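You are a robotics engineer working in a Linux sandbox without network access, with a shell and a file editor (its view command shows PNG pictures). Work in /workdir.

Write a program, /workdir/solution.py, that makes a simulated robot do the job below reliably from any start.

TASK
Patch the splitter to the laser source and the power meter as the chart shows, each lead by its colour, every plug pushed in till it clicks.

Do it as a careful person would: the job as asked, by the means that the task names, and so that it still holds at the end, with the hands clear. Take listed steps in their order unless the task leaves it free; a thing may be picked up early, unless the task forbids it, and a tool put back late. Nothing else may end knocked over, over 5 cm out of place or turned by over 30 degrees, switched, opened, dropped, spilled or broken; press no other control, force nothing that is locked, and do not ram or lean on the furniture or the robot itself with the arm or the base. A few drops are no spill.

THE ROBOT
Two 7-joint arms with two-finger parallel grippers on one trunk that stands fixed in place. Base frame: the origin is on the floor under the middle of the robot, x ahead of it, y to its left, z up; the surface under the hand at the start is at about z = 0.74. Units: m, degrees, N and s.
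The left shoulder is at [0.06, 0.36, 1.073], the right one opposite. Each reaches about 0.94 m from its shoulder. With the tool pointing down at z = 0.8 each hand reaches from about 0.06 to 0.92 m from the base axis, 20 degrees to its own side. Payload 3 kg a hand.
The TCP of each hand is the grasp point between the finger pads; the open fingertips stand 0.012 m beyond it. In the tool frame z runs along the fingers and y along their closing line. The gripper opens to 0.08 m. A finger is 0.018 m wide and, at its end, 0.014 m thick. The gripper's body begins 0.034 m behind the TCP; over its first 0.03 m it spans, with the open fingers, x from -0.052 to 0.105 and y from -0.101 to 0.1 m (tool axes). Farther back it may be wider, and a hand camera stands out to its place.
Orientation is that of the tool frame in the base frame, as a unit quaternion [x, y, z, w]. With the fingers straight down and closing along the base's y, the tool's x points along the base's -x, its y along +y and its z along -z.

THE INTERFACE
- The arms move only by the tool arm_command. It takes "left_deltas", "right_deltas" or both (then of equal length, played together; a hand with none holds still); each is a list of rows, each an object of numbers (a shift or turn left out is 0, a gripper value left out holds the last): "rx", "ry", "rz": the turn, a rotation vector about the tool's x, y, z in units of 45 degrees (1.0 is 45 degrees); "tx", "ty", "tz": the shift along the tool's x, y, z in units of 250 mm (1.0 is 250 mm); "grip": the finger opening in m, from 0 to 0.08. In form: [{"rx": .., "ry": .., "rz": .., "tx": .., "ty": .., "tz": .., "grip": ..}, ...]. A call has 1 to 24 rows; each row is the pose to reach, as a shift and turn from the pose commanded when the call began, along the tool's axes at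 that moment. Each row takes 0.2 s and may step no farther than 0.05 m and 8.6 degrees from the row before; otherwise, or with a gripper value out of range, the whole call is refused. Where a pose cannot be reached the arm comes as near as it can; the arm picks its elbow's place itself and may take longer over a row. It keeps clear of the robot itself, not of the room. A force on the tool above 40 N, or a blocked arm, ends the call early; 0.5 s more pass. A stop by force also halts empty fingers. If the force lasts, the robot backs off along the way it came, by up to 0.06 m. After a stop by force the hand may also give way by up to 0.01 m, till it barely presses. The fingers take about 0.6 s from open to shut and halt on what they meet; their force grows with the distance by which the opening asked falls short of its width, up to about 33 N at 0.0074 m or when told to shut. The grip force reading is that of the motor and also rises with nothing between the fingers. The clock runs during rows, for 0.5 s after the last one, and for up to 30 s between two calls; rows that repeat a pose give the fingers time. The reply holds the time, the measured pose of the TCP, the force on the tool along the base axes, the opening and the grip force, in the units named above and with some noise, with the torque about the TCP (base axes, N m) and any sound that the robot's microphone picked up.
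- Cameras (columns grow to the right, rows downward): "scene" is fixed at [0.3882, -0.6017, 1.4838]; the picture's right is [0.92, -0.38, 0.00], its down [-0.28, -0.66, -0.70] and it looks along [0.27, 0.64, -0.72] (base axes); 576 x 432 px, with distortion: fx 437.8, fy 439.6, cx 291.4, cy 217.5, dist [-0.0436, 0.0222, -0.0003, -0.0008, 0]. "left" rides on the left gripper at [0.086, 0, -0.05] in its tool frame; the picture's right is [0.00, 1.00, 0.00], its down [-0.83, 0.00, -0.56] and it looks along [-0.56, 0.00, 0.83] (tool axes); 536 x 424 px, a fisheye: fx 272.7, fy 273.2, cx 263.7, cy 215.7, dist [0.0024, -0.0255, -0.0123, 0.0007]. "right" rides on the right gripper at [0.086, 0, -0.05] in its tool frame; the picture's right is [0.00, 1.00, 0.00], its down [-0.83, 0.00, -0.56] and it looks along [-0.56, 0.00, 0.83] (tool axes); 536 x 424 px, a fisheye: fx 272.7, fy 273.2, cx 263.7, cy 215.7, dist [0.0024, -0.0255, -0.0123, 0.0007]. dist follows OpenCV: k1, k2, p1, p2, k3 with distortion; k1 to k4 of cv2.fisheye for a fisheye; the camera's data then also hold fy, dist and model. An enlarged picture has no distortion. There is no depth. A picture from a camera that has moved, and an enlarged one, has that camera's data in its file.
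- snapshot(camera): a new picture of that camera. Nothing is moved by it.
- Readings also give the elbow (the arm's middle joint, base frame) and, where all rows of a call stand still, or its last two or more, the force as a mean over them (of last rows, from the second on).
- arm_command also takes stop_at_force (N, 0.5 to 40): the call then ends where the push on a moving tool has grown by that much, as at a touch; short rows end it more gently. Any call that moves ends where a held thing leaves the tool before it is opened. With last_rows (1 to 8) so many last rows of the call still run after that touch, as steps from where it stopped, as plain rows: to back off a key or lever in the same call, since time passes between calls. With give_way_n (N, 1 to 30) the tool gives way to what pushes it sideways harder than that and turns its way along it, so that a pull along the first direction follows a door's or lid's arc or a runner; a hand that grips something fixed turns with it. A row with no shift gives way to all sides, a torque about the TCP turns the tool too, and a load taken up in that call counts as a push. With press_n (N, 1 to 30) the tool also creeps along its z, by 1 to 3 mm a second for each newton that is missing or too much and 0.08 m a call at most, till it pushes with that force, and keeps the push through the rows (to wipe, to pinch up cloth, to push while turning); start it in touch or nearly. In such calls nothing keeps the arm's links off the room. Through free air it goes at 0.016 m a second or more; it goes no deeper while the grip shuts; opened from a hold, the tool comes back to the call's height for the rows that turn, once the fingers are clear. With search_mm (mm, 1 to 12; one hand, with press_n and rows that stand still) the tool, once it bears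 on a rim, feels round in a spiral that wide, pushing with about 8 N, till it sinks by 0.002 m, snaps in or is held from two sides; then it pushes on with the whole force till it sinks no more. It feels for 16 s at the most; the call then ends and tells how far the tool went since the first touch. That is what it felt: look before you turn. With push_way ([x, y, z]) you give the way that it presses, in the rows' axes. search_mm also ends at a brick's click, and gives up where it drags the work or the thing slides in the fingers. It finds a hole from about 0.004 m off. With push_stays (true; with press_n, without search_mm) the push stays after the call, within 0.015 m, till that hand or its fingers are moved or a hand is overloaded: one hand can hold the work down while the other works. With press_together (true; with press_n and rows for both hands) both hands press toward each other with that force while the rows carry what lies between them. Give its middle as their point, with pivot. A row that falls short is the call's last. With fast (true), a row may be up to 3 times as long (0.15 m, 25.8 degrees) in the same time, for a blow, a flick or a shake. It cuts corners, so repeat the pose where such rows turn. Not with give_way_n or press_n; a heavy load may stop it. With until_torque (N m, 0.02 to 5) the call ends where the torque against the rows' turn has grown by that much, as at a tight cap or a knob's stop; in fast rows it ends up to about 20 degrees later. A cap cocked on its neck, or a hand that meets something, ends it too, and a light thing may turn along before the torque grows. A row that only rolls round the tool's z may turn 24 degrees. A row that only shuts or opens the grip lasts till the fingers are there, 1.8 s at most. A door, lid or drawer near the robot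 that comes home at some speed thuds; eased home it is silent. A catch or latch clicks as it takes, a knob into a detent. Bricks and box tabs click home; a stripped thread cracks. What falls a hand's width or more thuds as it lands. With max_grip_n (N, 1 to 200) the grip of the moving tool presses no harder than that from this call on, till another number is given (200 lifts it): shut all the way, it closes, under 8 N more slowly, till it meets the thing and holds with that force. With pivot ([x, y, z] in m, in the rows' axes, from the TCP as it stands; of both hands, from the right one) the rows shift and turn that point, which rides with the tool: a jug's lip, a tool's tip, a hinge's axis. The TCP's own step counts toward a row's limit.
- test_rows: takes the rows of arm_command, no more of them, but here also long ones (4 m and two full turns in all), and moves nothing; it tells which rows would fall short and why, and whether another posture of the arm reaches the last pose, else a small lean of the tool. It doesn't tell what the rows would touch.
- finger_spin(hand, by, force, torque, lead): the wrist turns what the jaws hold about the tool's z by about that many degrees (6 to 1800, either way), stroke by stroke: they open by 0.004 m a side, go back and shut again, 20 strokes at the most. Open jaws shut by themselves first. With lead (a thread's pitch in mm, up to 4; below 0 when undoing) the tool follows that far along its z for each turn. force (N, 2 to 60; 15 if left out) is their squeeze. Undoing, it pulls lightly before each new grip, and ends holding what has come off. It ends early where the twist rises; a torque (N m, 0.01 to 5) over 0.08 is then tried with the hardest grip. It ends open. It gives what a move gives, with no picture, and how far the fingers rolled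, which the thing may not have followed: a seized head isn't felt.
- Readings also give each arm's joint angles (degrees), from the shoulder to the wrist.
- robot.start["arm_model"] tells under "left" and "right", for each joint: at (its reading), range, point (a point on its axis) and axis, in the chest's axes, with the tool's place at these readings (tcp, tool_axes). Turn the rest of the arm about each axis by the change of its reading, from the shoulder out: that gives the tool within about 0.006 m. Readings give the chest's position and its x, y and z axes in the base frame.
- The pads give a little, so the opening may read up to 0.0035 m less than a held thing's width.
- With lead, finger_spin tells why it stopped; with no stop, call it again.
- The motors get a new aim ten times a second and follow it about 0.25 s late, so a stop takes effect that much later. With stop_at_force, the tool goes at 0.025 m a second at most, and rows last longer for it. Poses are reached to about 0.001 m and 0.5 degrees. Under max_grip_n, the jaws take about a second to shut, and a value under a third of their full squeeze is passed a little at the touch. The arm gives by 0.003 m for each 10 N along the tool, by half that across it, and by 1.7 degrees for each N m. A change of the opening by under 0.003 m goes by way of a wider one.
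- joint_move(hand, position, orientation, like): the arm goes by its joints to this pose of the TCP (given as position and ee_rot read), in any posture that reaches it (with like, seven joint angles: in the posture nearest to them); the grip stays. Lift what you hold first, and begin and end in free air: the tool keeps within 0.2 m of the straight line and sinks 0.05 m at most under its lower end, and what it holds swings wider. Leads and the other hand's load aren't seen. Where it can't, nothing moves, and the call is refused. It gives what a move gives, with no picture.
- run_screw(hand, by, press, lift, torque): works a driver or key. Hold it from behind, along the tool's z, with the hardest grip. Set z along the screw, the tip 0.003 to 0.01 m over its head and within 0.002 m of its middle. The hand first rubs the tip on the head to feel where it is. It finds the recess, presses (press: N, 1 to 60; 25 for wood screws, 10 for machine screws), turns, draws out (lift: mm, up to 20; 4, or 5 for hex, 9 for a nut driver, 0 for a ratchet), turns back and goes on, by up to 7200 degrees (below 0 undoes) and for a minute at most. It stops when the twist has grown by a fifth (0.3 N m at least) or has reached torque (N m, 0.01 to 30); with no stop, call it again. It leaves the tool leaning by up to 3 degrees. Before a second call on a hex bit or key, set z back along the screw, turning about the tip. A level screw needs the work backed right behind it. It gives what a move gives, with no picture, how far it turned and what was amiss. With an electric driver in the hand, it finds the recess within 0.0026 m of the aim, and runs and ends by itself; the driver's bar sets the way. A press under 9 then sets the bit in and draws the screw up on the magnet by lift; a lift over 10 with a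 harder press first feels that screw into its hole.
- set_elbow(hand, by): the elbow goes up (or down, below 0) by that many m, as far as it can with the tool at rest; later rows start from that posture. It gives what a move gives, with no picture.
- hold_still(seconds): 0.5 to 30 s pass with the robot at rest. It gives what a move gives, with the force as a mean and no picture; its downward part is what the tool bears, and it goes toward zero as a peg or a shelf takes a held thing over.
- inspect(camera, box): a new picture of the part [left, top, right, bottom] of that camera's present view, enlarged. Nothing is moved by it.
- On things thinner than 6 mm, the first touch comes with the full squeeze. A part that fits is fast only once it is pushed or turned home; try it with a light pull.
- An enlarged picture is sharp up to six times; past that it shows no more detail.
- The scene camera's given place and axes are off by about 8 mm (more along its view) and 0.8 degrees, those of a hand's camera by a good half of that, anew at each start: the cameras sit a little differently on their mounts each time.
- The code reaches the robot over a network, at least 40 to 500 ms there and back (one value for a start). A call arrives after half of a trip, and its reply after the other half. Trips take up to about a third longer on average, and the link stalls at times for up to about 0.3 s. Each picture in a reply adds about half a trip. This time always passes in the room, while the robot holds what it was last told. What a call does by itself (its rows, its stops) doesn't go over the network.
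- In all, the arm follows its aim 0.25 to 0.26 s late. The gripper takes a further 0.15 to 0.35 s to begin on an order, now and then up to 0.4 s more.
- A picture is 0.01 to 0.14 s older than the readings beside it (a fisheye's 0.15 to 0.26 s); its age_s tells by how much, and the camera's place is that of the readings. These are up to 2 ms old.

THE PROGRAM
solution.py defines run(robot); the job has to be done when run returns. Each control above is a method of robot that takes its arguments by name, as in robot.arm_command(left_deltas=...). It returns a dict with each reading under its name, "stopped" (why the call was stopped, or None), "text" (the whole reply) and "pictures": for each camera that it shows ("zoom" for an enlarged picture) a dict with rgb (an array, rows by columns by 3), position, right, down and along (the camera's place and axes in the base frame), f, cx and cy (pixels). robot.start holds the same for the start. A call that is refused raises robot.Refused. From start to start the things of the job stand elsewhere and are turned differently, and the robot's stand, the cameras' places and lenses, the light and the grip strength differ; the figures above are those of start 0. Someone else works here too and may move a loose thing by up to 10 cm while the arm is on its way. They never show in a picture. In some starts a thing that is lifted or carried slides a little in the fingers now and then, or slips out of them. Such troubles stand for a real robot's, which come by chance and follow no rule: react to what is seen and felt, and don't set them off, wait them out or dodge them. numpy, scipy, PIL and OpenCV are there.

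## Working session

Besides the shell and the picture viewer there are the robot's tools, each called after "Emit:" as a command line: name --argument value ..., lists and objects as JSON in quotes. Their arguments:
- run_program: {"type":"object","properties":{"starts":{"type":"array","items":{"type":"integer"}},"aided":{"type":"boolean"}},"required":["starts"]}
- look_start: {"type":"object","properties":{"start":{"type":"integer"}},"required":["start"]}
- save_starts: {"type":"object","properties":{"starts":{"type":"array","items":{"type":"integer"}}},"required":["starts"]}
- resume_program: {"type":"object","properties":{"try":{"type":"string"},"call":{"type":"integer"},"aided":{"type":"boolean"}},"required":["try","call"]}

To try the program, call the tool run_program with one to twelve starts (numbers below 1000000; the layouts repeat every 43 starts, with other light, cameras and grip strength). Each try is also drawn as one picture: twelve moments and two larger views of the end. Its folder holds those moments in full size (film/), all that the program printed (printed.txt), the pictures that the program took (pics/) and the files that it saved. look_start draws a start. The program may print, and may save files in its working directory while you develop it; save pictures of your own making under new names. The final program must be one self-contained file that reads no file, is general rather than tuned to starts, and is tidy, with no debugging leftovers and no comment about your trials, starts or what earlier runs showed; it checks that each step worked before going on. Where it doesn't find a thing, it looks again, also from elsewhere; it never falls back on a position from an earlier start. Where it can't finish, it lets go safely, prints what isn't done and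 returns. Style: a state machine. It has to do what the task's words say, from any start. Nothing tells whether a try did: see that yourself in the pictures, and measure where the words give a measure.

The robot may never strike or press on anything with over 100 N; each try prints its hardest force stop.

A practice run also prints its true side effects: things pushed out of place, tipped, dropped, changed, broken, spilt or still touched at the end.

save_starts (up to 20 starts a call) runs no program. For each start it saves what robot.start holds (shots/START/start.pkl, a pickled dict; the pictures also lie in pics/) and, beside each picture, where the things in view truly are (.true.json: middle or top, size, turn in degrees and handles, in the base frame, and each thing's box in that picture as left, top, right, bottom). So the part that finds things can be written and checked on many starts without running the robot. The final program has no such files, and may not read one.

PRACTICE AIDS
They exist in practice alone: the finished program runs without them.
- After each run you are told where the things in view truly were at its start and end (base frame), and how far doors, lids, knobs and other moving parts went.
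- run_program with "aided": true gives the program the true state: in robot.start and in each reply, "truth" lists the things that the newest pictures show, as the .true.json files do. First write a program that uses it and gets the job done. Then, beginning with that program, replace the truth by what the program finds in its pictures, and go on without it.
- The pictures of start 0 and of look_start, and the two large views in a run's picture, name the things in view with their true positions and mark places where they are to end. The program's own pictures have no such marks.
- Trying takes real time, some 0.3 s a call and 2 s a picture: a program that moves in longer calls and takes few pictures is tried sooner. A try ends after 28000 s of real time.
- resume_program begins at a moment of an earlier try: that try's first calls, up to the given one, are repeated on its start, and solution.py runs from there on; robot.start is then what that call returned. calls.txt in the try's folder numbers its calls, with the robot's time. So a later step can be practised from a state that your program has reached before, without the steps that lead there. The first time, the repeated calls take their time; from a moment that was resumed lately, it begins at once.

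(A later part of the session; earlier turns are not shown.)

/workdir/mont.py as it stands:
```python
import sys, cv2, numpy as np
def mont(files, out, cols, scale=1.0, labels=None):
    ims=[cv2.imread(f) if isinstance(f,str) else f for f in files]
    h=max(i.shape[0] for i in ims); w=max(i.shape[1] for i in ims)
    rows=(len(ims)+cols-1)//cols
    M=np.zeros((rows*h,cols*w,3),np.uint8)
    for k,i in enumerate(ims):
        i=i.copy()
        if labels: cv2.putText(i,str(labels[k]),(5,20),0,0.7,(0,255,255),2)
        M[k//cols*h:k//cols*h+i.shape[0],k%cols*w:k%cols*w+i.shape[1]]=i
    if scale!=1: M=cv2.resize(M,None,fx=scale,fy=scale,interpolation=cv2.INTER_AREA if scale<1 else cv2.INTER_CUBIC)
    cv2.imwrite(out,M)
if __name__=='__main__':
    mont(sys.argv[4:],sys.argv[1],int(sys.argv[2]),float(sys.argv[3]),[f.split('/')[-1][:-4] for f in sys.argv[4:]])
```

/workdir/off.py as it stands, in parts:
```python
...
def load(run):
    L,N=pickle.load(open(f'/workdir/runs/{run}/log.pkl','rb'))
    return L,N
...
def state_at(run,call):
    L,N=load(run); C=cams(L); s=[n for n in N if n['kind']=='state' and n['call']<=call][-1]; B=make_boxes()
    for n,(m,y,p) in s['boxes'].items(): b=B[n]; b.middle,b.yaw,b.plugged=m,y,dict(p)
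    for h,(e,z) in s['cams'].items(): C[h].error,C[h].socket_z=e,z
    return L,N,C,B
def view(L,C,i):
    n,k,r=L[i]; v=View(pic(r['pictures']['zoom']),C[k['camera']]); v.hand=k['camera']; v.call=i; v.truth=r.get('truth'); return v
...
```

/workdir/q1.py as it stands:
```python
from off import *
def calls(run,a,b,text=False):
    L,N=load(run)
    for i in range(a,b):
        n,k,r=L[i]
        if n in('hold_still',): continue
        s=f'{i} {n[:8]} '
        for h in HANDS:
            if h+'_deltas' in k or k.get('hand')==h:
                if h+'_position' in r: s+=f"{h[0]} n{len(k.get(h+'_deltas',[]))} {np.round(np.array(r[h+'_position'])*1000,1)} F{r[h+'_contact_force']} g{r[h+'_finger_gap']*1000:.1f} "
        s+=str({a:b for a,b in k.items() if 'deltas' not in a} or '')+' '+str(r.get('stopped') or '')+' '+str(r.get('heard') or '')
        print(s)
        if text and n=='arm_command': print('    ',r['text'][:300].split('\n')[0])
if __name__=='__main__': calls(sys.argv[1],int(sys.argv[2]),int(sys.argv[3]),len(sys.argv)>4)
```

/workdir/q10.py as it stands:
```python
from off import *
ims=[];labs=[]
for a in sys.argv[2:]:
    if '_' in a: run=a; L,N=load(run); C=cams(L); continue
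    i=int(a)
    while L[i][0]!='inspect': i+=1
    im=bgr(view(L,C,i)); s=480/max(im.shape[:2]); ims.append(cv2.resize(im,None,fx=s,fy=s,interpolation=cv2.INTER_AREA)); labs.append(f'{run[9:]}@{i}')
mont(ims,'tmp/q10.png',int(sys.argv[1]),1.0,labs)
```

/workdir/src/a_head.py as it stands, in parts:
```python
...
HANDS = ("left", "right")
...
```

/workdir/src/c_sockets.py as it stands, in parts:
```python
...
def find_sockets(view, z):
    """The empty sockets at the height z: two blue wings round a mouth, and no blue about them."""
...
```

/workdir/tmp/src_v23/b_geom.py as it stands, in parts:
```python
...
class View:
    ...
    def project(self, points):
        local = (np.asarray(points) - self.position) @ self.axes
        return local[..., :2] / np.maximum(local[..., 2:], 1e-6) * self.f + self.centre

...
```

View /workdir/tmp/q10.png

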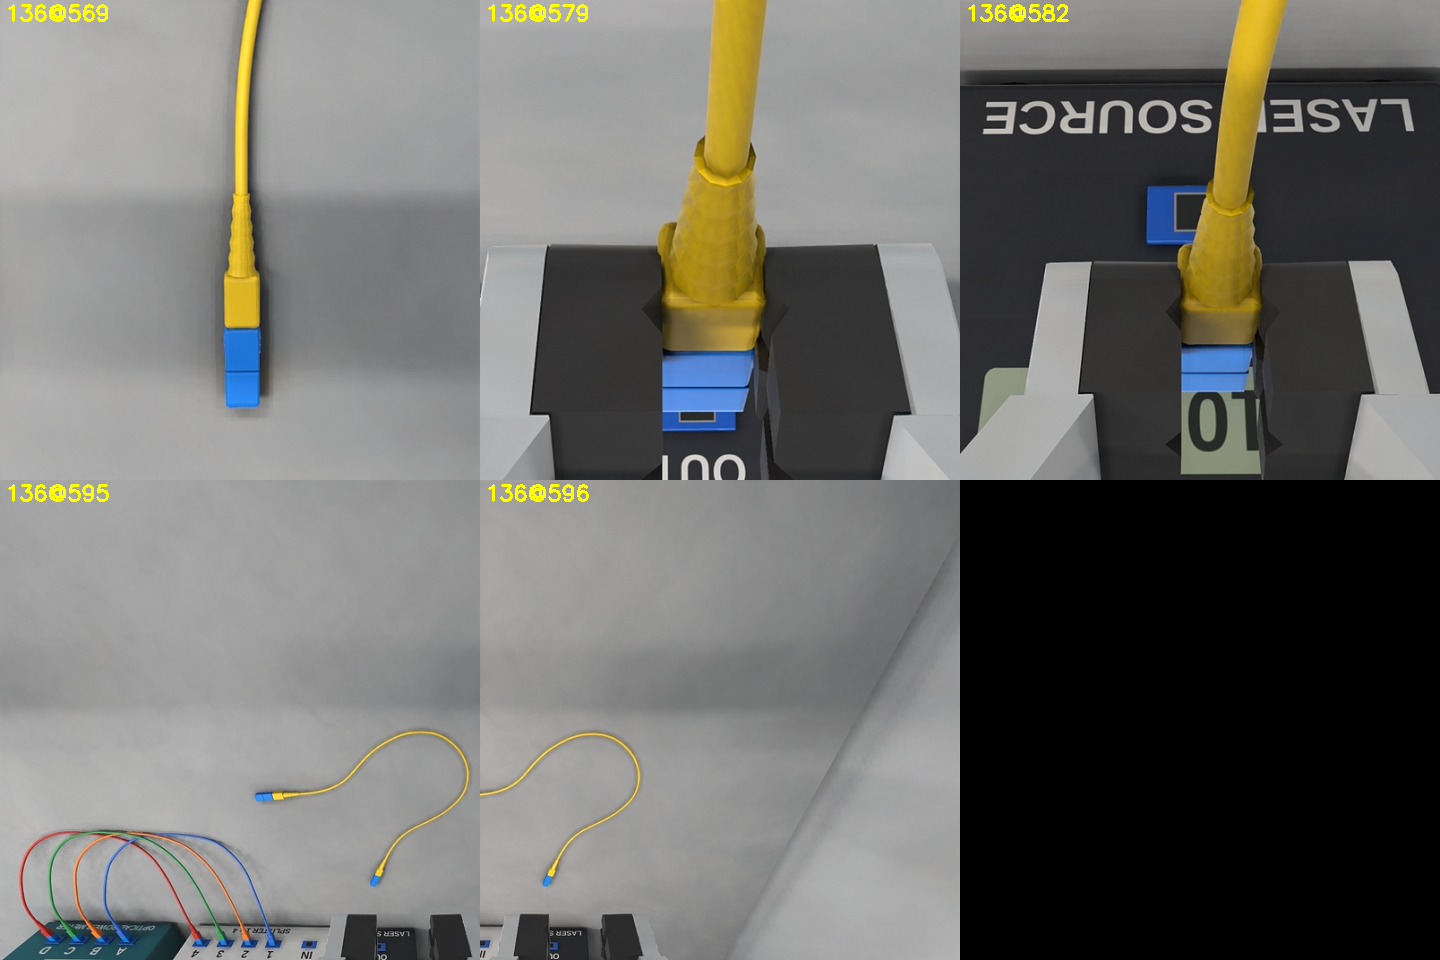

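```bash
cd /workdir && cat src/c_sockets.py
```

```text
# --------------------------------------------------------------------------- sockets and boxes

@dataclass
class Socket:
    """An empty socket as seen in one view; its yaw is known only after a fit."""
    centre: np.ndarray
    face: str
    yaw: float = None


def blueness(rgb):
    """0 for grey, teal and the warm colours, 1 for the blue of flanges and plugs."""
    rgb = cv2.GaussianBlur(rgb, (0, 0), 0.7)
    return ramp((rgb[..., 2] - rgb[..., :2].max(-1)) / (rgb[..., 2] + 25), 0.12, 0.42)


def face_colour(view, centre):
    """Name the colour of the front round a socket; None if this is a gap between two flanges."""
    face, flange, mouth = (
        np.median(view.sample(view.rgb, centre + MM * spots), axis=0)
        for spots in (lattice([1.5], [-19, -16, -13, 13, 16, 19], [-10, 0, 10]),
                      lattice([0], [-9, 9], [-2, 0, 2]), lattice([0], [-2, 0, 2], [0, 2])))
    if face[1] - face[0] > 0.3 * face[1] + 3:
        name = "teal"
    else:
        name = "white" if face.mean() > 0.5 * flange[2] else "black"
    return name if name == "black" or mouth[1] < 0.7 * face[1] else None


def find_sockets(view, z):
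    """The empty sockets at the height z: two blue wings round a mouth, and no blue about them."""
    stride = int(np.clip(view.f / 400, 1, 4))
    columns, rows = (np.arange(0, size, stride) for size in view.size)
    points = view.at_height(lattice(rows, columns)[:, ::-1], z).reshape(len(rows), -1, 3)
    near = np.linalg.norm(points - view.position, axis=-1) < 0.7

    def blue_at(left, up):
        return view.sample(view.blue, points + np.array([0, left, up]) * MM)

    wings = [(blue_at(y, -2.5) + blue_at(y, 2.5)) / 2 for y in (-8.8, 8.8)]
    mouth = (blue_at(-2.5, 0) + blue_at(2.5, 0)) / 2
    about = np.mean([blue_at(*spot) for spot in ((-17, 0), (17, 0), (-9, 13), (9, 13),
                                                 (-9, -13), (9, -13))], axis=0)
    score = (np.minimum(*wings) - 0.6 * mouth - 1.5 * about) * near
    count, labels = cv2.connectedComponents((score > 0.25).astype(np.uint8))
    sockets = []
    for label in range(1, count):
        weights = score[labels == label] - 0.25
        if weights.max() > 0.12:
            centre = np.average(points[labels == label], axis=0, weights=weights)
            sockets.append(Socket(centre, face_colour(view, centre)))
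    return [socket for socket in sockets if socket.face]


def socket_outline(size, inside, eye):
    """Points, tangents and blue-to-plain normals along the mouth's or the flange's edges, seen from the eye."""
    points, tangents, outwards = [], [], []
    for across, way in itertools.product((1, 2), (-1, 1)):
        tangent, outward = np.eye(3)[3 - across], np.eye(3)[across] * way
        middle = outward * size[across - 1]
        middle[0] = 0.0 if inside else FLANGE_DEPTHS[0 if (eye - middle) @ outward > 0 else 1]
        for share in np.linspace(-0.75, 0.75, 12):
            points.append(middle + tangent * share * size[2 - across])
            tangents.append(tangent)
            outwards.append(-outward if inside else outward)
    return np.array(points), np.array(tangents), np.array(outwards)


def fit_socket(view, socket, yaw, height_spread=0.3 * MM):
    """Refine a socket on the edges of its mouth and flange in a close view; None if they aren't there."""
    image = view.rgb[..., 2] - view.rgb[..., 1]
    eye = (view.position - socket.centre) @ frame(yaw)
    outlines = (socket_outline(MOUTH, True, eye), socket_outline(FLANGE, False, eye))

    def edges_of(values):
        axes = frame(values[3]).T
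        return [(image, values[:3] + p @ axes, t @ axes, o @ axes) for p, t, o in outlines]

    scale = view.pixels_per_m(socket.centre) * MM
    spread = np.array([20 * MM, 20 * MM, height_spread, 10.0])
    reaches = (max(3, 2.5 * scale), max(2, scale), 2)
    values, shares = fit_edges(view, edges_of, [*socket.centre, yaw], spread, reaches, 4, 1.5)
    if shares[0] < 0.6 or shares[1] < 0.5:
        return None
    return Socket(values[:3], socket.face, values[3])


@dataclass
class Box:
    """An instrument: its front's colour, its size, and its sockets' places left of the middle."""
    name: str
    face: str
    width: float
    height: float
    offsets: dict
    depth: float = 0.13
    middle: np.ndarray = None
    yaw: float = 0.0
    plugged: dict = field(default_factory=dict)

    def socket(self, label):
        return self.middle + heading(self.yaw)[1] * self.offsets[label]

    def empty(self):
        return [label for label in self.offsets if label not in self.plugged]

    def front(self, margin):
        """The corners of the strip that holds the sockets."""
        offsets = self.offsets.values()
        strip = lattice([0], [min(offsets) - margin, max(offsets) + margin], [-0.02, 0.03])
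        return self.middle + strip @ frame(self.yaw).T

    def encloses(self, points, margin):
        """Whether any point lies within the margin of the box or of a plug in it."""
        back, left, up = ((points - self.middle) @ frame(self.yaw)).T
        inside = ((np.abs(back - self.depth / 2 - 2 * MM) < self.depth / 2 + margin)
                  & (np.abs(left) < self.width / 2 + margin)
                  & (up < self.height - SOCKET_HEIGHT + margin))
        for label in self.plugged:
            inside |= ((np.abs(back + 25 * MM) < 25 * MM + margin) & (up < PLUG_TOP + margin)
                       & (np.abs(left - self.offsets[label]) < 5 * MM + margin))
        return inside.any()

    def likeness(self, view, middle, yaw):
        """The share of the flanges and plugs seen at this pose, less any flange beyond the row's ends."""
        def share(image, offset, back, left, up):
            points = middle + (lattice(back, left, up) * MM + [0, offset, 0]) @ frame(yaw).T
            return min(view.sample(image, points).mean() / 0.7, 1.0) if view.shows(points).all() else None

        total = 0.0
        for label, offset in self.offsets.items():
            shares = [share(view.blue, offset, [0], [way * 9], [0, 3]) for way in (-1, 1)]
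            if label in self.plugged:
                shares += [share(view.paint[self.plugged[label]], offset, [-17, -23], [0], [3])] * 2
            total += np.mean([0.5 if part is None else part for part in shares])
        for offset in (min(self.offsets.values()) - 0.04, max(self.offsets.values()) + 0.04):
            total -= share(view.blue, offset, [0], [-9, 9], [2]) or 0.0
        return total / len(self.offsets)

    def locate(self, view, sockets):
        """Find the front in a view, unless it is still where it was; tell if it is seen."""
        yaws = np.arange(-40, 41, 2.0) if len(self.offsets) > 1 else [self.yaw]
        trials = [(socket.centre - heading(yaw)[1] * self.offsets[label], yaw)
                  for socket in sockets if socket.face == self.face
                  for label in self.offsets for yaw in yaws]
        if self.middle is not None:
            trials = [trial for trial in trials if np.linalg.norm(trial[0] - self.middle) < 0.15]
        scores = np.array([self.likeness(view, *trial) for trial in trials])
        enough_to_stay = np.max(scores - 0.1, initial=0.6)
        if self.middle is not None and self.likeness(view, self.middle, self.yaw) > enough_to_stay:
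            return True
        if not trials or scores.max() < 0.7:
            return False
        best = trials[scores.argmax()][0]
        good = [trial for trial, score in zip(trials, scores)
                if score > scores.max() - 0.03 and np.linalg.norm(trial[0] - best) < 0.02]
        self.middle, self.yaw = (np.mean(part, axis=0) for part in zip(*good))
        self.adjust(self.match(sockets, 12 * MM))
        return True

    def match(self, sockets, tolerance):
        """The sockets that lie where this box has one, by label."""
        pairs = {}
        for label in self.empty():
            own = [(np.linalg.norm(s.centre - self.socket(label)), s) for s in sockets if s.face == self.face]
            distance, socket = min(own, key=lambda pair: pair[0], default=(np.inf, None))
            if distance < tolerance:
                pairs[label] = socket
        return pairs

    def measure(self, view, tolerance):
        """Fit the empty sockets that a close view shows about where they are expected."""
        pairs = self.match(find_sockets(view, view.camera.socket_z), tolerance)
        fits = {label: fit_socket(view, socket, self.yaw) for label, socket in pairs.items()}
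        return {label: socket for label, socket in fits.items() if socket}

    def whole_row(self, view, z, yaw, height_spread):
        """Fit the sockets and tell them by their order, wherever they seem to be; none unless all show."""
        fits = [fit_socket(view, s, yaw, height_spread) for s in find_sockets(view, z) if s.face == self.face]
        row = sorted(filter(None, fits), key=lambda socket: -socket.centre[1])
        return dict(zip(self.offsets, row)) if len(row) == len(self.offsets) else {}

    def adjust(self, pairs):
        """Refine the pose on sockets of known label."""
        if not pairs:
            return
        offsets = np.array([self.offsets[label] for label in pairs])
        centres = np.array([socket.centre for socket in pairs.values()])
        if len(pairs) > 1:
            left = (offsets - offsets.mean()) @ centres
            self.yaw = np.degrees(np.arctan2(-left[0], left[1]))
        elif next(iter(pairs.values())).yaw is not None:
            self.yaw = next(iter(pairs.values())).yaw
        self.middle = centres.mean(0) - heading(self.yaw)[1] * offsets.mean()


def fit_mount(camera, views, box):
    """Fit the camera's mounting error, with the box's pose, to its sockets in several views.

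    Tells whether the views agree; only then are the camera and the box brought up to date.
    """
    spread = np.array([10 * MM] * 3 + [0.02] * 3)
    values = np.array([*camera.error, *box.middle[:2], camera.socket_z, box.yaw])
    for height_spread, fewest_views in ((10 * MM, 3), (0.3 * MM, 4)):
        sightings = []
        for view in views:
            view.remount(values[:6])
            sightings += [(view, box.offsets[label], view.project(socket.centre))
                          for label, socket in box.whole_row(view, values[8], values[9], height_spread).items()]
        if len(sightings) < fewest_views * len(box.offsets):
            return False

        def misses(trial):
            parts = [0.1 * trial[:6] / spread]
            for seen, offset, pixel in sightings:
                seen.remount(trial[:6])
                centre = trial[6:9] + heading(trial[9])[1] * offset
                parts.append((seen.project(centre) - pixel) / seen.pixels_per_m(centre) / MM)
            return np.concatenate(parts)

        values = least_squares(misses, values, x_scale="jac", loss="soft_l1", f_scale=0.3).x
    if np.sqrt(np.mean(misses(values)[6:] ** 2)) > 0.35:
        return False
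    camera.error, camera.socket_z, box.middle, box.yaw = values[:6], values[8], values[6:9], values[9]
    for view in views:
        view.remount(camera.error)
    return True


def make_boxes():
    return {
        "source": Box("source", "black", 0.13, 0.104, {"OUT": 0.0}),
        "splitter": Box("splitter", "white", 0.24, 0.079,
                        {"IN": 0.09, "1": 0.03, "2": -0.01, "3": -0.05, "4": -0.09}),
        "meter": Box("meter", "teal", 0.22, 0.104, {"A": 0.06, "B": 0.02, "C": -0.02, "D": -0.06}),
    }
```

```bash
cd /workdir && cat src/b_geom.py; sed -n 1,60p src/d_plugs.py; python3 - <<'E'
from off import *
L,N,C,B=state_at('029_start136',576)
v=view(L,C,582)
S=find_sockets(v,v.camera.socket_z)
print(v.size,[ (np.round(s,4), np.round(v.project(s))) for s in S] if len(S) and isinstance(S[0],np.ndarray) else S)
E
```

```text
# --------------------------------------------------------------------------- geometry

def heading(yaw):
    """The level unit vectors ahead and to the left for a yaw."""
    c, s = np.cos(np.radians(yaw)), np.sin(np.radians(yaw))
    return np.array([c, s, 0.0]), np.array([-s, c, 0.0])


def frame(yaw, pitch=0.0, roll=0.0):
    """The axes ahead, left and up as columns; a positive pitch raises the nose."""
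    return Rotation.from_euler("ZYX", [yaw, -pitch, roll], degrees=True).as_matrix()


def tool_axes(yaw, tilt, roll=0.0):
    """Fingers down, their tips swung ahead by tilt, the camera behind them."""
    return frame(yaw, 0.0, roll) @ frame(0.0, tilt) @ np.diag([-1.0, 1.0, -1.0])


def fingertip_drop(axes):
    """How far the lowest edge of the fingertips lies under the TCP."""
    return np.abs(axes[2]) @ [9 * MM, 0.0, 12 * MM]


def yaw_range(hand, point):
    """The yaws that the wrist allows over this point: it turns farther toward the other arm's side."""
    bearing = np.degrees(np.arctan2(point[1] - SIDE[hand] * SHOULDER[1], point[0] - SHOULDER[0]))
    return np.sort([bearing + SIDE[hand] * 108, -SIDE[hand] * 160])


def wrap(angle):
    return (angle + 180.0) % 360.0 - 180.0


def lattice(*axes):
    """All combinations of the values on the axes, one to a row."""
    return np.stack(np.meshgrid(*axes, indexing="ij"), -1).reshape(-1, len(axes))


# --------------------------------------------------------------------------- pictures

class View:
    """An enlarged picture of a hand camera: its colours and its corrected pinhole model."""

    def __init__(self, picture, camera):
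        self.camera = camera
        self.given_position = np.array(picture["position"], float)
        axes = np.array([picture["right"], picture["down"], picture["along"]], float).T
        self.given_axes = Rotation.from_matrix(axes).as_matrix()
        self.f = picture["f"]
        self.centre = np.array([picture["cx"], picture["cy"]])
        self.rgb = white_balanced(picture["rgb"], camera.gain)
        self.blue = blueness(self.rgb)
        self.paint = paint_maps(self.rgb)
        self.size = np.array(self.rgb.shape[1::-1])
        self.remount(camera.error)

    def remount(self, error):
        self.position = self.given_position + self.given_axes @ error[:3]
        self.axes = self.given_axes @ Rotation.from_rotvec(error[3:]).as_matrix()

    def project(self, points):
        local = (np.asarray(points) - self.position) @ self.axes
        return local[..., :2] / np.maximum(local[..., 2:], 1e-6) * self.f + self.centre

    def shows(self, points, margin=2):
        pixels = self.project(points)
        return np.all((pixels >= margin) & (pixels <= self.size - 1 - margin), axis=-1)

    def rays(self, pixels):
        flat = (np.asarray(pixels, float) - self.centre) / self.f
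        return np.concatenate([flat, np.ones_like(flat[..., :1])], -1) @ self.axes.T

    def at_height(self, pixels, z):
        rays = self.rays(pixels)
        return self.position + rays * (z - self.position[2]) / np.minimum(rays[..., 2:], -1e-6)

    def sample(self, image, points):
        return sample_pixels(image, self.project(points))

    def pixels_per_m(self, point):
        return self.f / ((point - self.position) @ self.axes[:, 2])


def sample_pixels(image, pixels):
    """Bilinear values of the image at an array of pixels; 0 outside it."""
    flat = np.clip(pixels.reshape(-1, 2), -9, 9999).astype(np.float32)
    rows = np.zeros((-(-len(flat) // 1024) * 1024, 2), np.float32)
    rows[:len(flat)] = flat
    values = cv2.remap(image, rows.reshape(-1, 1024, 2), None, cv2.INTER_LINEAR)
    values = values.reshape((-1,) + image.shape[2:])[:len(flat)]
    return values.reshape(pixels.shape[:-1] + image.shape[2:])


def grey_gain(rgb, gain, tolerance):
    """The channel gains that make the nearly grey parts of a picture grey."""
    pixels = cv2.blur(rgb.astype(np.float32), (5, 5))[::4, ::4].reshape(-1, 3)
    pixels = pixels[(pixels.min(1) > 35) & (pixels.max(1) < 245)]
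    for _ in range(2):
        balanced = pixels * gain
        grey = pixels[np.ptp(balanced, axis=1) < tolerance * balanced.max(1)]
        if len(grey) > 300:
            gain = np.median(grey.mean(1, keepdims=True) / grey, axis=0)
    return gain


def white_balanced(rgb, gain):
    return (rgb * grey_gain(rgb, gain, 0.12)).astype(np.float32)


def ramp(value, low, high):
    return np.clip((value - low) / (high - low), 0.0, 1.0)


def paint_maps(rgb):
    """For each lead's colour and for the plugs' "front", how surely each pixel has it, from 0 to 1."""
    rgb = cv2.GaussianBlur(rgb, (0, 0), 0.8)
    hue, saturation, _ = cv2.split(cv2.cvtColor(rgb, cv2.COLOR_RGB2HSV))
    hue -= 15 * (0.76 - saturation) * (np.abs(hue - 220) < 20)  # sheen turns the blues toward violet
    vivid = ramp(np.ptp(rgb, axis=-1) / (rgb.max(-1) + 20), 0.16, 0.34)
    return {name: vivid * ramp(np.abs(wrap(hue - (low + high) / 2)) - (high - low) / 2, 2, -2)
            for name, (low, high) in {**LEAD_HUES, "front": FRONT_HUES}.items()}


def find_edges(view, image, points, tangents, outwards, reach):
    """Search across the model's edges for the steepest fall of the image.

    Gives the pixels found, the edges' normals in the picture and the height of each fall.
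    """
    pixels = view.project(points)
    along = view.project(points + tangents * MM) - pixels
    normals = along[:, ::-1] * [1, -1] / np.linalg.norm(along, axis=1, keepdims=True)
    outer = view.project(points + outwards * MM) - pixels
    normals *= np.where(np.sum(normals * outer, 1, keepdims=True) < 0, -1, 1)
    steps = np.arange(-reach - 3, reach + 3.01, 0.5)
    profiles = sample_pixels(image, pixels[:, None] + normals[:, None] * steps[:, None])
    profiles = cv2.GaussianBlur(profiles, (9, 1), 1.6, borderType=cv2.BORDER_REPLICATE)
    falls = profiles[:, :-4] - profiles[:, 4:]
    best = np.argmax(falls[:, 3:-3], 1) + 3
    rows = np.arange(len(points))
    before, peak, after = (falls[rows, best + k] for k in (-1, 0, 1))
    shift = np.clip(0.5 * (after - before) / np.maximum(2 * peak - before - after, 1e-6), -1, 1)
    found = pixels + normals * (steps[best + 2] + 0.5 * shift)[:, None]
    return found, normals, peak * view.shows(points, 4)


def fit_edges(view, edges_of, start, spread, reaches, least_fall, tolerance):
    """Fit a model's parameters to the edges in a view.

    edges_of(parameters) lists (image, points, tangents, outward normals). The parameters are
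    drawn toward start, with the given spread. Gives them, and for each entry of the list the
    share of its points that lie within the tolerance (in pixels) of an edge.
    """
    values = np.array(start, float)
    for reach in reaches:
        seen = [find_edges(view, *edges, reach) for edges in edges_of(values)]
        found, normals, falls = (np.concatenate(part) for part in zip(*seen))
        clear = falls > least_fall

        def misses(trial):
            points = np.concatenate([edges[1] for edges in edges_of(trial)])
            return np.sum((view.project(points) - found) * normals, 1)

        for width in (reach, reach / 2, 0.7, 0.7):
            miss = misses(values)
            slopes = np.array([(misses(values + step) - miss) / 0.01
                               for step in np.diag(spread) * 0.01]).T
            weighted = slopes.T * (clear / (1 + (miss / width) ** 2))
            values -= spread * np.linalg.solve(weighted @ slopes + np.eye(len(values)),
                                               weighted @ miss + (values - start) / spread)
    good = clear & (np.abs(misses(values)) < tolerance)
    parts = np.split(good, np.cumsum([len(entry[0]) for entry in seen])[:-1])
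    return values, [part.mean() if len(part) else 0.0 for part in parts]


# --------------------------------------------------------------------------- plugs on the bench

@dataclass
class Plug:
    """A plug's pose, the view in which it was seen and how surely."""
    colour: str
    centre: np.ndarray
    yaw: float
    pitch: float = 0.0
    view: View = None
    score: float = 0.0

    def axes(self):
        return frame(self.yaw, self.pitch)

    def at(self, along):
        return self.centre + self.axes()[:, 0] * along

    def carried(self, before, after):
        """The plug's pose once the tool that holds it has gone from one pose to another."""
        turn = after[1] @ before[1].T
        x, y, z = turn @ self.axes()[:, 0]
        return replace(self, centre=after[0] + turn @ (self.centre - before[0]),
                       yaw=np.degrees(np.arctan2(y, x)), pitch=np.degrees(np.arcsin(z)))

    def tool_pose_for(self, pose, tip, yaw, pitch):
        """Where the tool, now at this pose, has to go for the plug's tip and axes to be as given."""
        turn = frame(yaw, pitch) @ self.axes().T
        return tip + turn @ (pose[0] - self.at(TIP)), turn @ pose[1]


def plug_likeness(view, centres, yaws, colours):
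    """How much a plug of each colour is seen at each pose: (colour, centre, yaw)."""
    turns = np.array([frame(yaw).T for yaw in yaws])

    def share(name, along, across):
        spots = lattice(along, across, [0]) * MM @ turns
        return view.sample(view.paint[name], centres[:, None, None] + spots).mean(-1)

    front = share("front", [7.5, 12, 17, 22, 27], [-3, 0, 3])
    spill = (share("front", [3, 32], [-3, 0, 3]) + share("front", [9, 17, 26], [-7, 7])) / 2
    scores = []
    for colour in colours:
        body = (share(colour, [-6, -1, 3.5], [-3, 0, 3])
                + share(colour, [-11, -16, -21, -26], [-1.2, 1.2])) / 2
        beside = share(colour, [-12, -19, -26], [-6.5, 6.5])
        scores.append(np.minimum(front, 1.3 * body) * 0.6 + body * 0.4 - 0.35 * spill - 0.2 * beside)
    return np.array(scores)


def best_pose(scores, centres, yaws, margin):
    """The mean of the poses that score within the margin of the best one."""
    weights = np.maximum(scores - scores.max() + margin, 0)
    return weights.sum(1) @ centres / weights.sum(), weights.sum(0) @ yaws / weights.sum()


def find_plugs(view, z):
    """The plugs that lie with their axes at the height z."""
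[536 536] [Socket(centre=array([0.90866255, 0.16191628, 0.78312769]), face='black', yaw=None), Socket(centre=array([0.92607674, 0.16263802, 0.78312769]), face='black', yaw=None)]
```

```bash
cd /workdir && cat > q45.py <<'E'
from off import *
import os
for run in sorted(os.listdir('runs')):
    if run[:3] not in sys.argv[1:]: continue
    try: L,N=load(run)
    except Exception as e: print(run,'no log'); continue
    prev=None; out=[]
    for n in N:
        if n['kind']!='state' or n['name'] in('find_boxes','calibrate','read_chart'): continue
        cur={k:v[0] for k,v in n['boxes'].items()}
        if prev and prev[1]!='read_chart':
            for k in cur:
                d=np.linalg.norm(cur[k]-prev[0][k])
                if d>0.008: out.append(f"{n['call']}:{prev[1]}:{k}:{d*1000:.0f}")
        prev=(cur,n['name'])
    last=None; st=[]
    for i,(n,k,r) in enumerate(L):
        s=r.get('stops so far')
        if s!=last and s:
            st.append(f"{i}:{(r['stopped'] or '').split('limit at ')[-1][:4]}:{'saf' if 'stop_at_force' in k else 'grip' if len(k.get('left_deltas',k.get('right_deltas',[])))==1 else 'move'}"); last=s
    if out or st: print(run,'jumps',out,'stops',st)
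E
python3 q45.py 022 023 027 028 029
```

```text
022_start63 jumps ['631:carry:splitter:10', '654:survey:splitter:11', '677:carry:splitter:11', '702:survey:splitter:10'] stops []
023_start68 jumps [] stops ['49:40 N:saf']
023_start70 jumps ['58:recover:meter:25', '88:recover:meter:29', '118:recover:meter:29', '148:recover:meter:46', '178:recover:meter:44', '238:recover:meter:30', '328:recover:meter:63', '358:recover:meter:65'] stops []
028_start106 jumps ['574:carry:source:8', '584:align:source:8'] stops []
028_start111 jumps [] stops ['143:40 N:grip']
029_start131 jumps [] stops ['134:40 N:saf', '378:40 N:saf']
029_start136 jumps ['582:carry:source:125', '598:survey:source:112'] stops ['583:48 N:move']
029_start140 jumps [] stops ['484:40 N:grip']
```

```bash
cd /workdir && python3 - <<'E'
from off import *
L,N=load('029_start140')
for n in N:
    if n['kind']=='trouble': print(n['call'],n['name'],n['text'])
    if n['kind']=='state' and n['name']=='lift': print(n['call'],'lift')
for i,(n,k,r) in enumerate(L):
    if n=='arm_command':
        for h in HANDS:
            d=k.get(h+'_deltas')
            if d and len(d)==1 and d[0].get('grip')==0.0: print(i,h,r[h+'_position'],r[h+'_finger_gap'])
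E
```

```text
41 lift
160 lift
170 grasp the fingers missed the blue lead
170 lift the fingers missed the blue lead
178 lift
188 grasp the fingers missed the blue lead
188 lift the fingers missed the blue lead
198 lift
208 grasp the fingers missed the blue lead
208 lift the fingers missed the blue lead
216 lift
226 grasp the fingers missed the blue lead
226 lift the fingers missed the blue lead
234 lift
350 lift
474 lift
592 lift
51 right [0.5226, 0.0499, 0.7532] 0.0026
81 right [0.4986, -0.0622, 0.7545] 0.0085
128 right [0.537, -0.1564, 0.7545] 0.0087
170 right [0.4872, -0.2556, 0.7554] 0.0
188 right [0.4852, -0.2465, 0.7553] 0.0
208 right [0.4913, -0.2637, 0.7553] 0.0
226 right [0.4864, -0.2344, 0.7557] 0.0
243 left [0.4867, 0.1281, 0.7526] 0.002
272 right [0.4896, -0.0864, 0.7551] 0.0085
317 right [0.5039, -0.1567, 0.7559] 0.0085
359 right [0.5057, -0.1937, 0.7538] 0.0026
388 right [0.4724, -0.0541, 0.7547] 0.0084
438 right [0.5492, -0.1499, 0.7549] 0.0084
484 right [0.3373, -0.1372, 0.7527] 0.0037
513 left [0.461, -0.0177, 0.7551] 0.0084
559 right [0.5627, -0.2172, 0.7564] 0.0084
601 left [0.4399, 0.1234, 0.7525] 0.002
630 left [0.498, 0.179, 0.7555] 0.0086
680 left [0.5234, 0.0784, 0.7551] 0.0087
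```

```bash
cd /workdir && python3 q1.py 029_start140 46 52;  python3 q1.py 029_start140 76 82; python3 q1.py 029_start140 124 129; python3 q1.py 029_start140 163 171; python3 q1.py 029_start140 183 189; python3 q1.py 029_start140 203 209; python3 q1.py 029_start140 221 227;python3 q1.py 029_start140 239 244;  python3 q10.py 3 029_start140 162 180 200 218 236
```

```text
46 arm_comm r n16 [522.4  51.  869.1] F[0.1, -0.1, 0.3] g17.6   
47 arm_comm r n11 [520.8  49.  768.8] F[-0.5, 0.2, 0.2] g17.6 {'stop_at_force': 8}  
48 arm_comm r n8 [521.4  48.9 755.9] F[0.5, 0.2, 0.5] g17.6 {'stop_at_force': 3}  
49 arm_comm r n18 [522.7  50.1 752.2] F[-0.1, -0.7, 0.6] g17.6 {'stop_at_force': 3} stopped in row 12 (right hand): the force on the tool changed by as much as was asked; the commanded pose now lies on the row's line, as far along as the tool got 
50 arm_comm r n2 [522.6  49.9 753.2] F[0.2, 0.2, 0.1] g17.6   
51 arm_comm r n1 [522.6  49.9 753.2] F[-0.6, -0.5, -0.9] g2.6   
76 arm_comm r n7 [458.7 -64.6 865.9] F[0.2, -0.1, -0.3] g18.5   
77 arm_comm r n12 [492.6 -62.5 769.2] F[0.0, -0.1, -1.0] g18.5 {'stop_at_force': 8}  
78 arm_comm r n8 [497.8 -62.9 759.2] F[0.5, 0.6, -0.2] g18.5 {'stop_at_force': 3}  
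79 arm_comm r n20 [498.4 -62.2 754.6] F[-0.4, 0.7, -0.9] g18.5 {'stop_at_force': 3} stopped in row 15 (right hand): the force on the tool changed by as much as was asked; the commanded pose now lies on the row's line, as far along as the tool got 
80 arm_comm r n2 [498.6 -62.2 754.5] F[-0.3, 0.1, 0.2] g18.5   
81 arm_comm r n1 [498.6 -62.2 754.5] F[0.0, -0.3, -0.2] g8.5   
124 arm_comm r n11 [ 533.8 -151.8  772. ] F[0.4, -0.5, 0.5] g18.7 {'stop_at_force': 8}  
125 arm_comm r n9 [ 536.5 -158.1  758.1] F[-0.3, -0.8, 0.2] g18.7 {'stop_at_force': 3}  
126 arm_comm r n17 [ 536.8 -156.   754.5] F[-0.8, 0.0, 0.3] g18.7 {'stop_at_force': 3} stopped in row 12 (right hand): the force on the tool changed by as much as was asked; the commanded pose now lies on the row's line, as far along as the tool got 
127 arm_comm r n2 [ 537.  -156.4  754.5] F[-0.6, 0.5, 0.9] g18.7   
128 arm_comm r n1 [ 537.  -156.4  754.5] F[-0.6, -0.9, 0.7] g8.7   
163 inspect {'camera': 'right', 'box': [144, 58, 386, 290]}  
164 test_row   
165 arm_comm r n21 [ 487.1 -255.3  868.7] F[0.0, 0.7, -0.2] g18.4   
166 arm_comm r n11 [ 487.2 -255.6  769.4] F[0.6, 0.1, 0.2] g18.4 {'stop_at_force': 8}  
167 arm_comm r n8 [ 487.3 -255.3  756. ] F[-0.2, 0.3, -0.5] g18.4 {'stop_at_force': 3}  
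168 arm_comm r n9 [ 487.1 -255.7  755.2] F[0.1, 0.1, 1.3] g18.4 {'stop_at_force': 3} stopped in row 6 (right hand): the force on the tool changed by as much as was asked; the commanded pose now lies on the row's line, as far along as the tool got 
169 arm_comm r n2 [ 487.2 -255.6  755.3] F[-0.7, 0.0, 0.9] g18.4   
170 arm_comm r n1 [ 487.2 -255.6  755.4] F[-0.6, 0.9, 0.2] g0.0   
183 arm_comm r n20 [ 484.2 -247.5  869.3] F[1.0, 0.5, 0.0] g17.9   
184 arm_comm r n11 [ 483.2 -245.7  769.7] F[1.0, 0.4, -0.6] g17.9 {'stop_at_force': 8}  
185 arm_comm r n9 [ 485.1 -246.5  755.5] F[-0.1, -0.2, -0.4] g17.9 {'stop_at_force': 3}  
186 arm_comm r n8 [ 485.3 -246.5  755.2] F[0.0, -0.2, 0.4] g17.9 {'stop_at_force': 3} stopped in row 3 (right hand): the force on the tool changed by as much as was asked; the commanded pose now lies on the row's line, as far along as the tool got 
187 arm_comm r n2 [ 485.3 -246.5  755.2] F[0.0, -1.2, 0.5] g17.9   
188 arm_comm r n1 [ 485.2 -246.5  755.3] F[-0.7, 0.2, -0.7] g0.0   
203 arm_comm r n23 [ 493.6 -263.1  868. ] F[0.0, -0.1, 0.3] g18.1   
204 arm_comm r n11 [ 492.6 -262.9  770.8] F[0.6, 0.3, -0.5] g18.1 {'stop_at_force': 8}  
205 arm_comm r n9 [ 491.2 -264.2  755.9] F[-0.1, 0.2, 0.2] g18.1 {'stop_at_force': 3}  
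206 arm_comm r n9 [ 491.7 -263.3  755.2] F[0.2, 0.6, 0.1] g18.1 {'stop_at_force': 3} stopped in row 4 (right hand): the force on the tool changed by as much as was asked; the commanded pose now lies on the row's line, as far along as the tool got 
207 arm_comm r n2 [ 491.3 -263.8  755.3] F[-0.1, -0.1, 0.3] g18.1   
208 arm_comm r n1 [ 491.3 -263.7  755.3] F[0.7, 0.4, -0.6] g0.0   
221 arm_comm r n18 [ 485.9 -234.2  869.3] F[0.2, -0.1, 0.0] g17.8   
222 arm_comm r n11 [ 488.5 -233.1  768.9] F[-1.1, -0.1, 0.5] g17.8 {'stop_at_force': 8}  
223 arm_comm r n8 [ 486.4 -234.4  756.2] F[-0.6, -0.4, 0.0] g17.8 {'stop_at_force': 3}  
224 arm_comm r n9 [ 486.7 -234.6  755.3] F[0.0, -0.2, 0.3] g17.8 {'stop_at_force': 3} stopped in row 5 (right hand): the force on the tool changed by as much as was asked; the commanded pose now lies on the row's line, as far along as the tool got 
225 arm_comm r n2 [ 486.7 -234.6  755.3] F[0.9, 0.8, 0.4] g17.8   
226 arm_comm r n1 [ 486.4 -234.4  755.7] F[0.1, -0.9, -0.5] g0.0   
239 arm_comm l n19 [484.9 127.9 868.5] F[-0.4, -0.3, -0.2] g17.7   
240 arm_comm l n11 [485.6 127.5 770.2] F[-0.2, -0.4, -0.5] g17.7 {'stop_at_force': 8}  
241 arm_comm l n9 [486.3 128.5 755.5] F[0.2, 0.5, -0.8] g17.7 {'stop_at_force': 3}  
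242 arm_comm l n8 [486.7 128.1 752.7] F[-0.2, 0.0, -0.3] g17.7 {'stop_at_force': 3}  
243 arm_comm l n1 [486.7 128.1 752.6] F[-0.3, 0.0, 0.8] g2.0   
```

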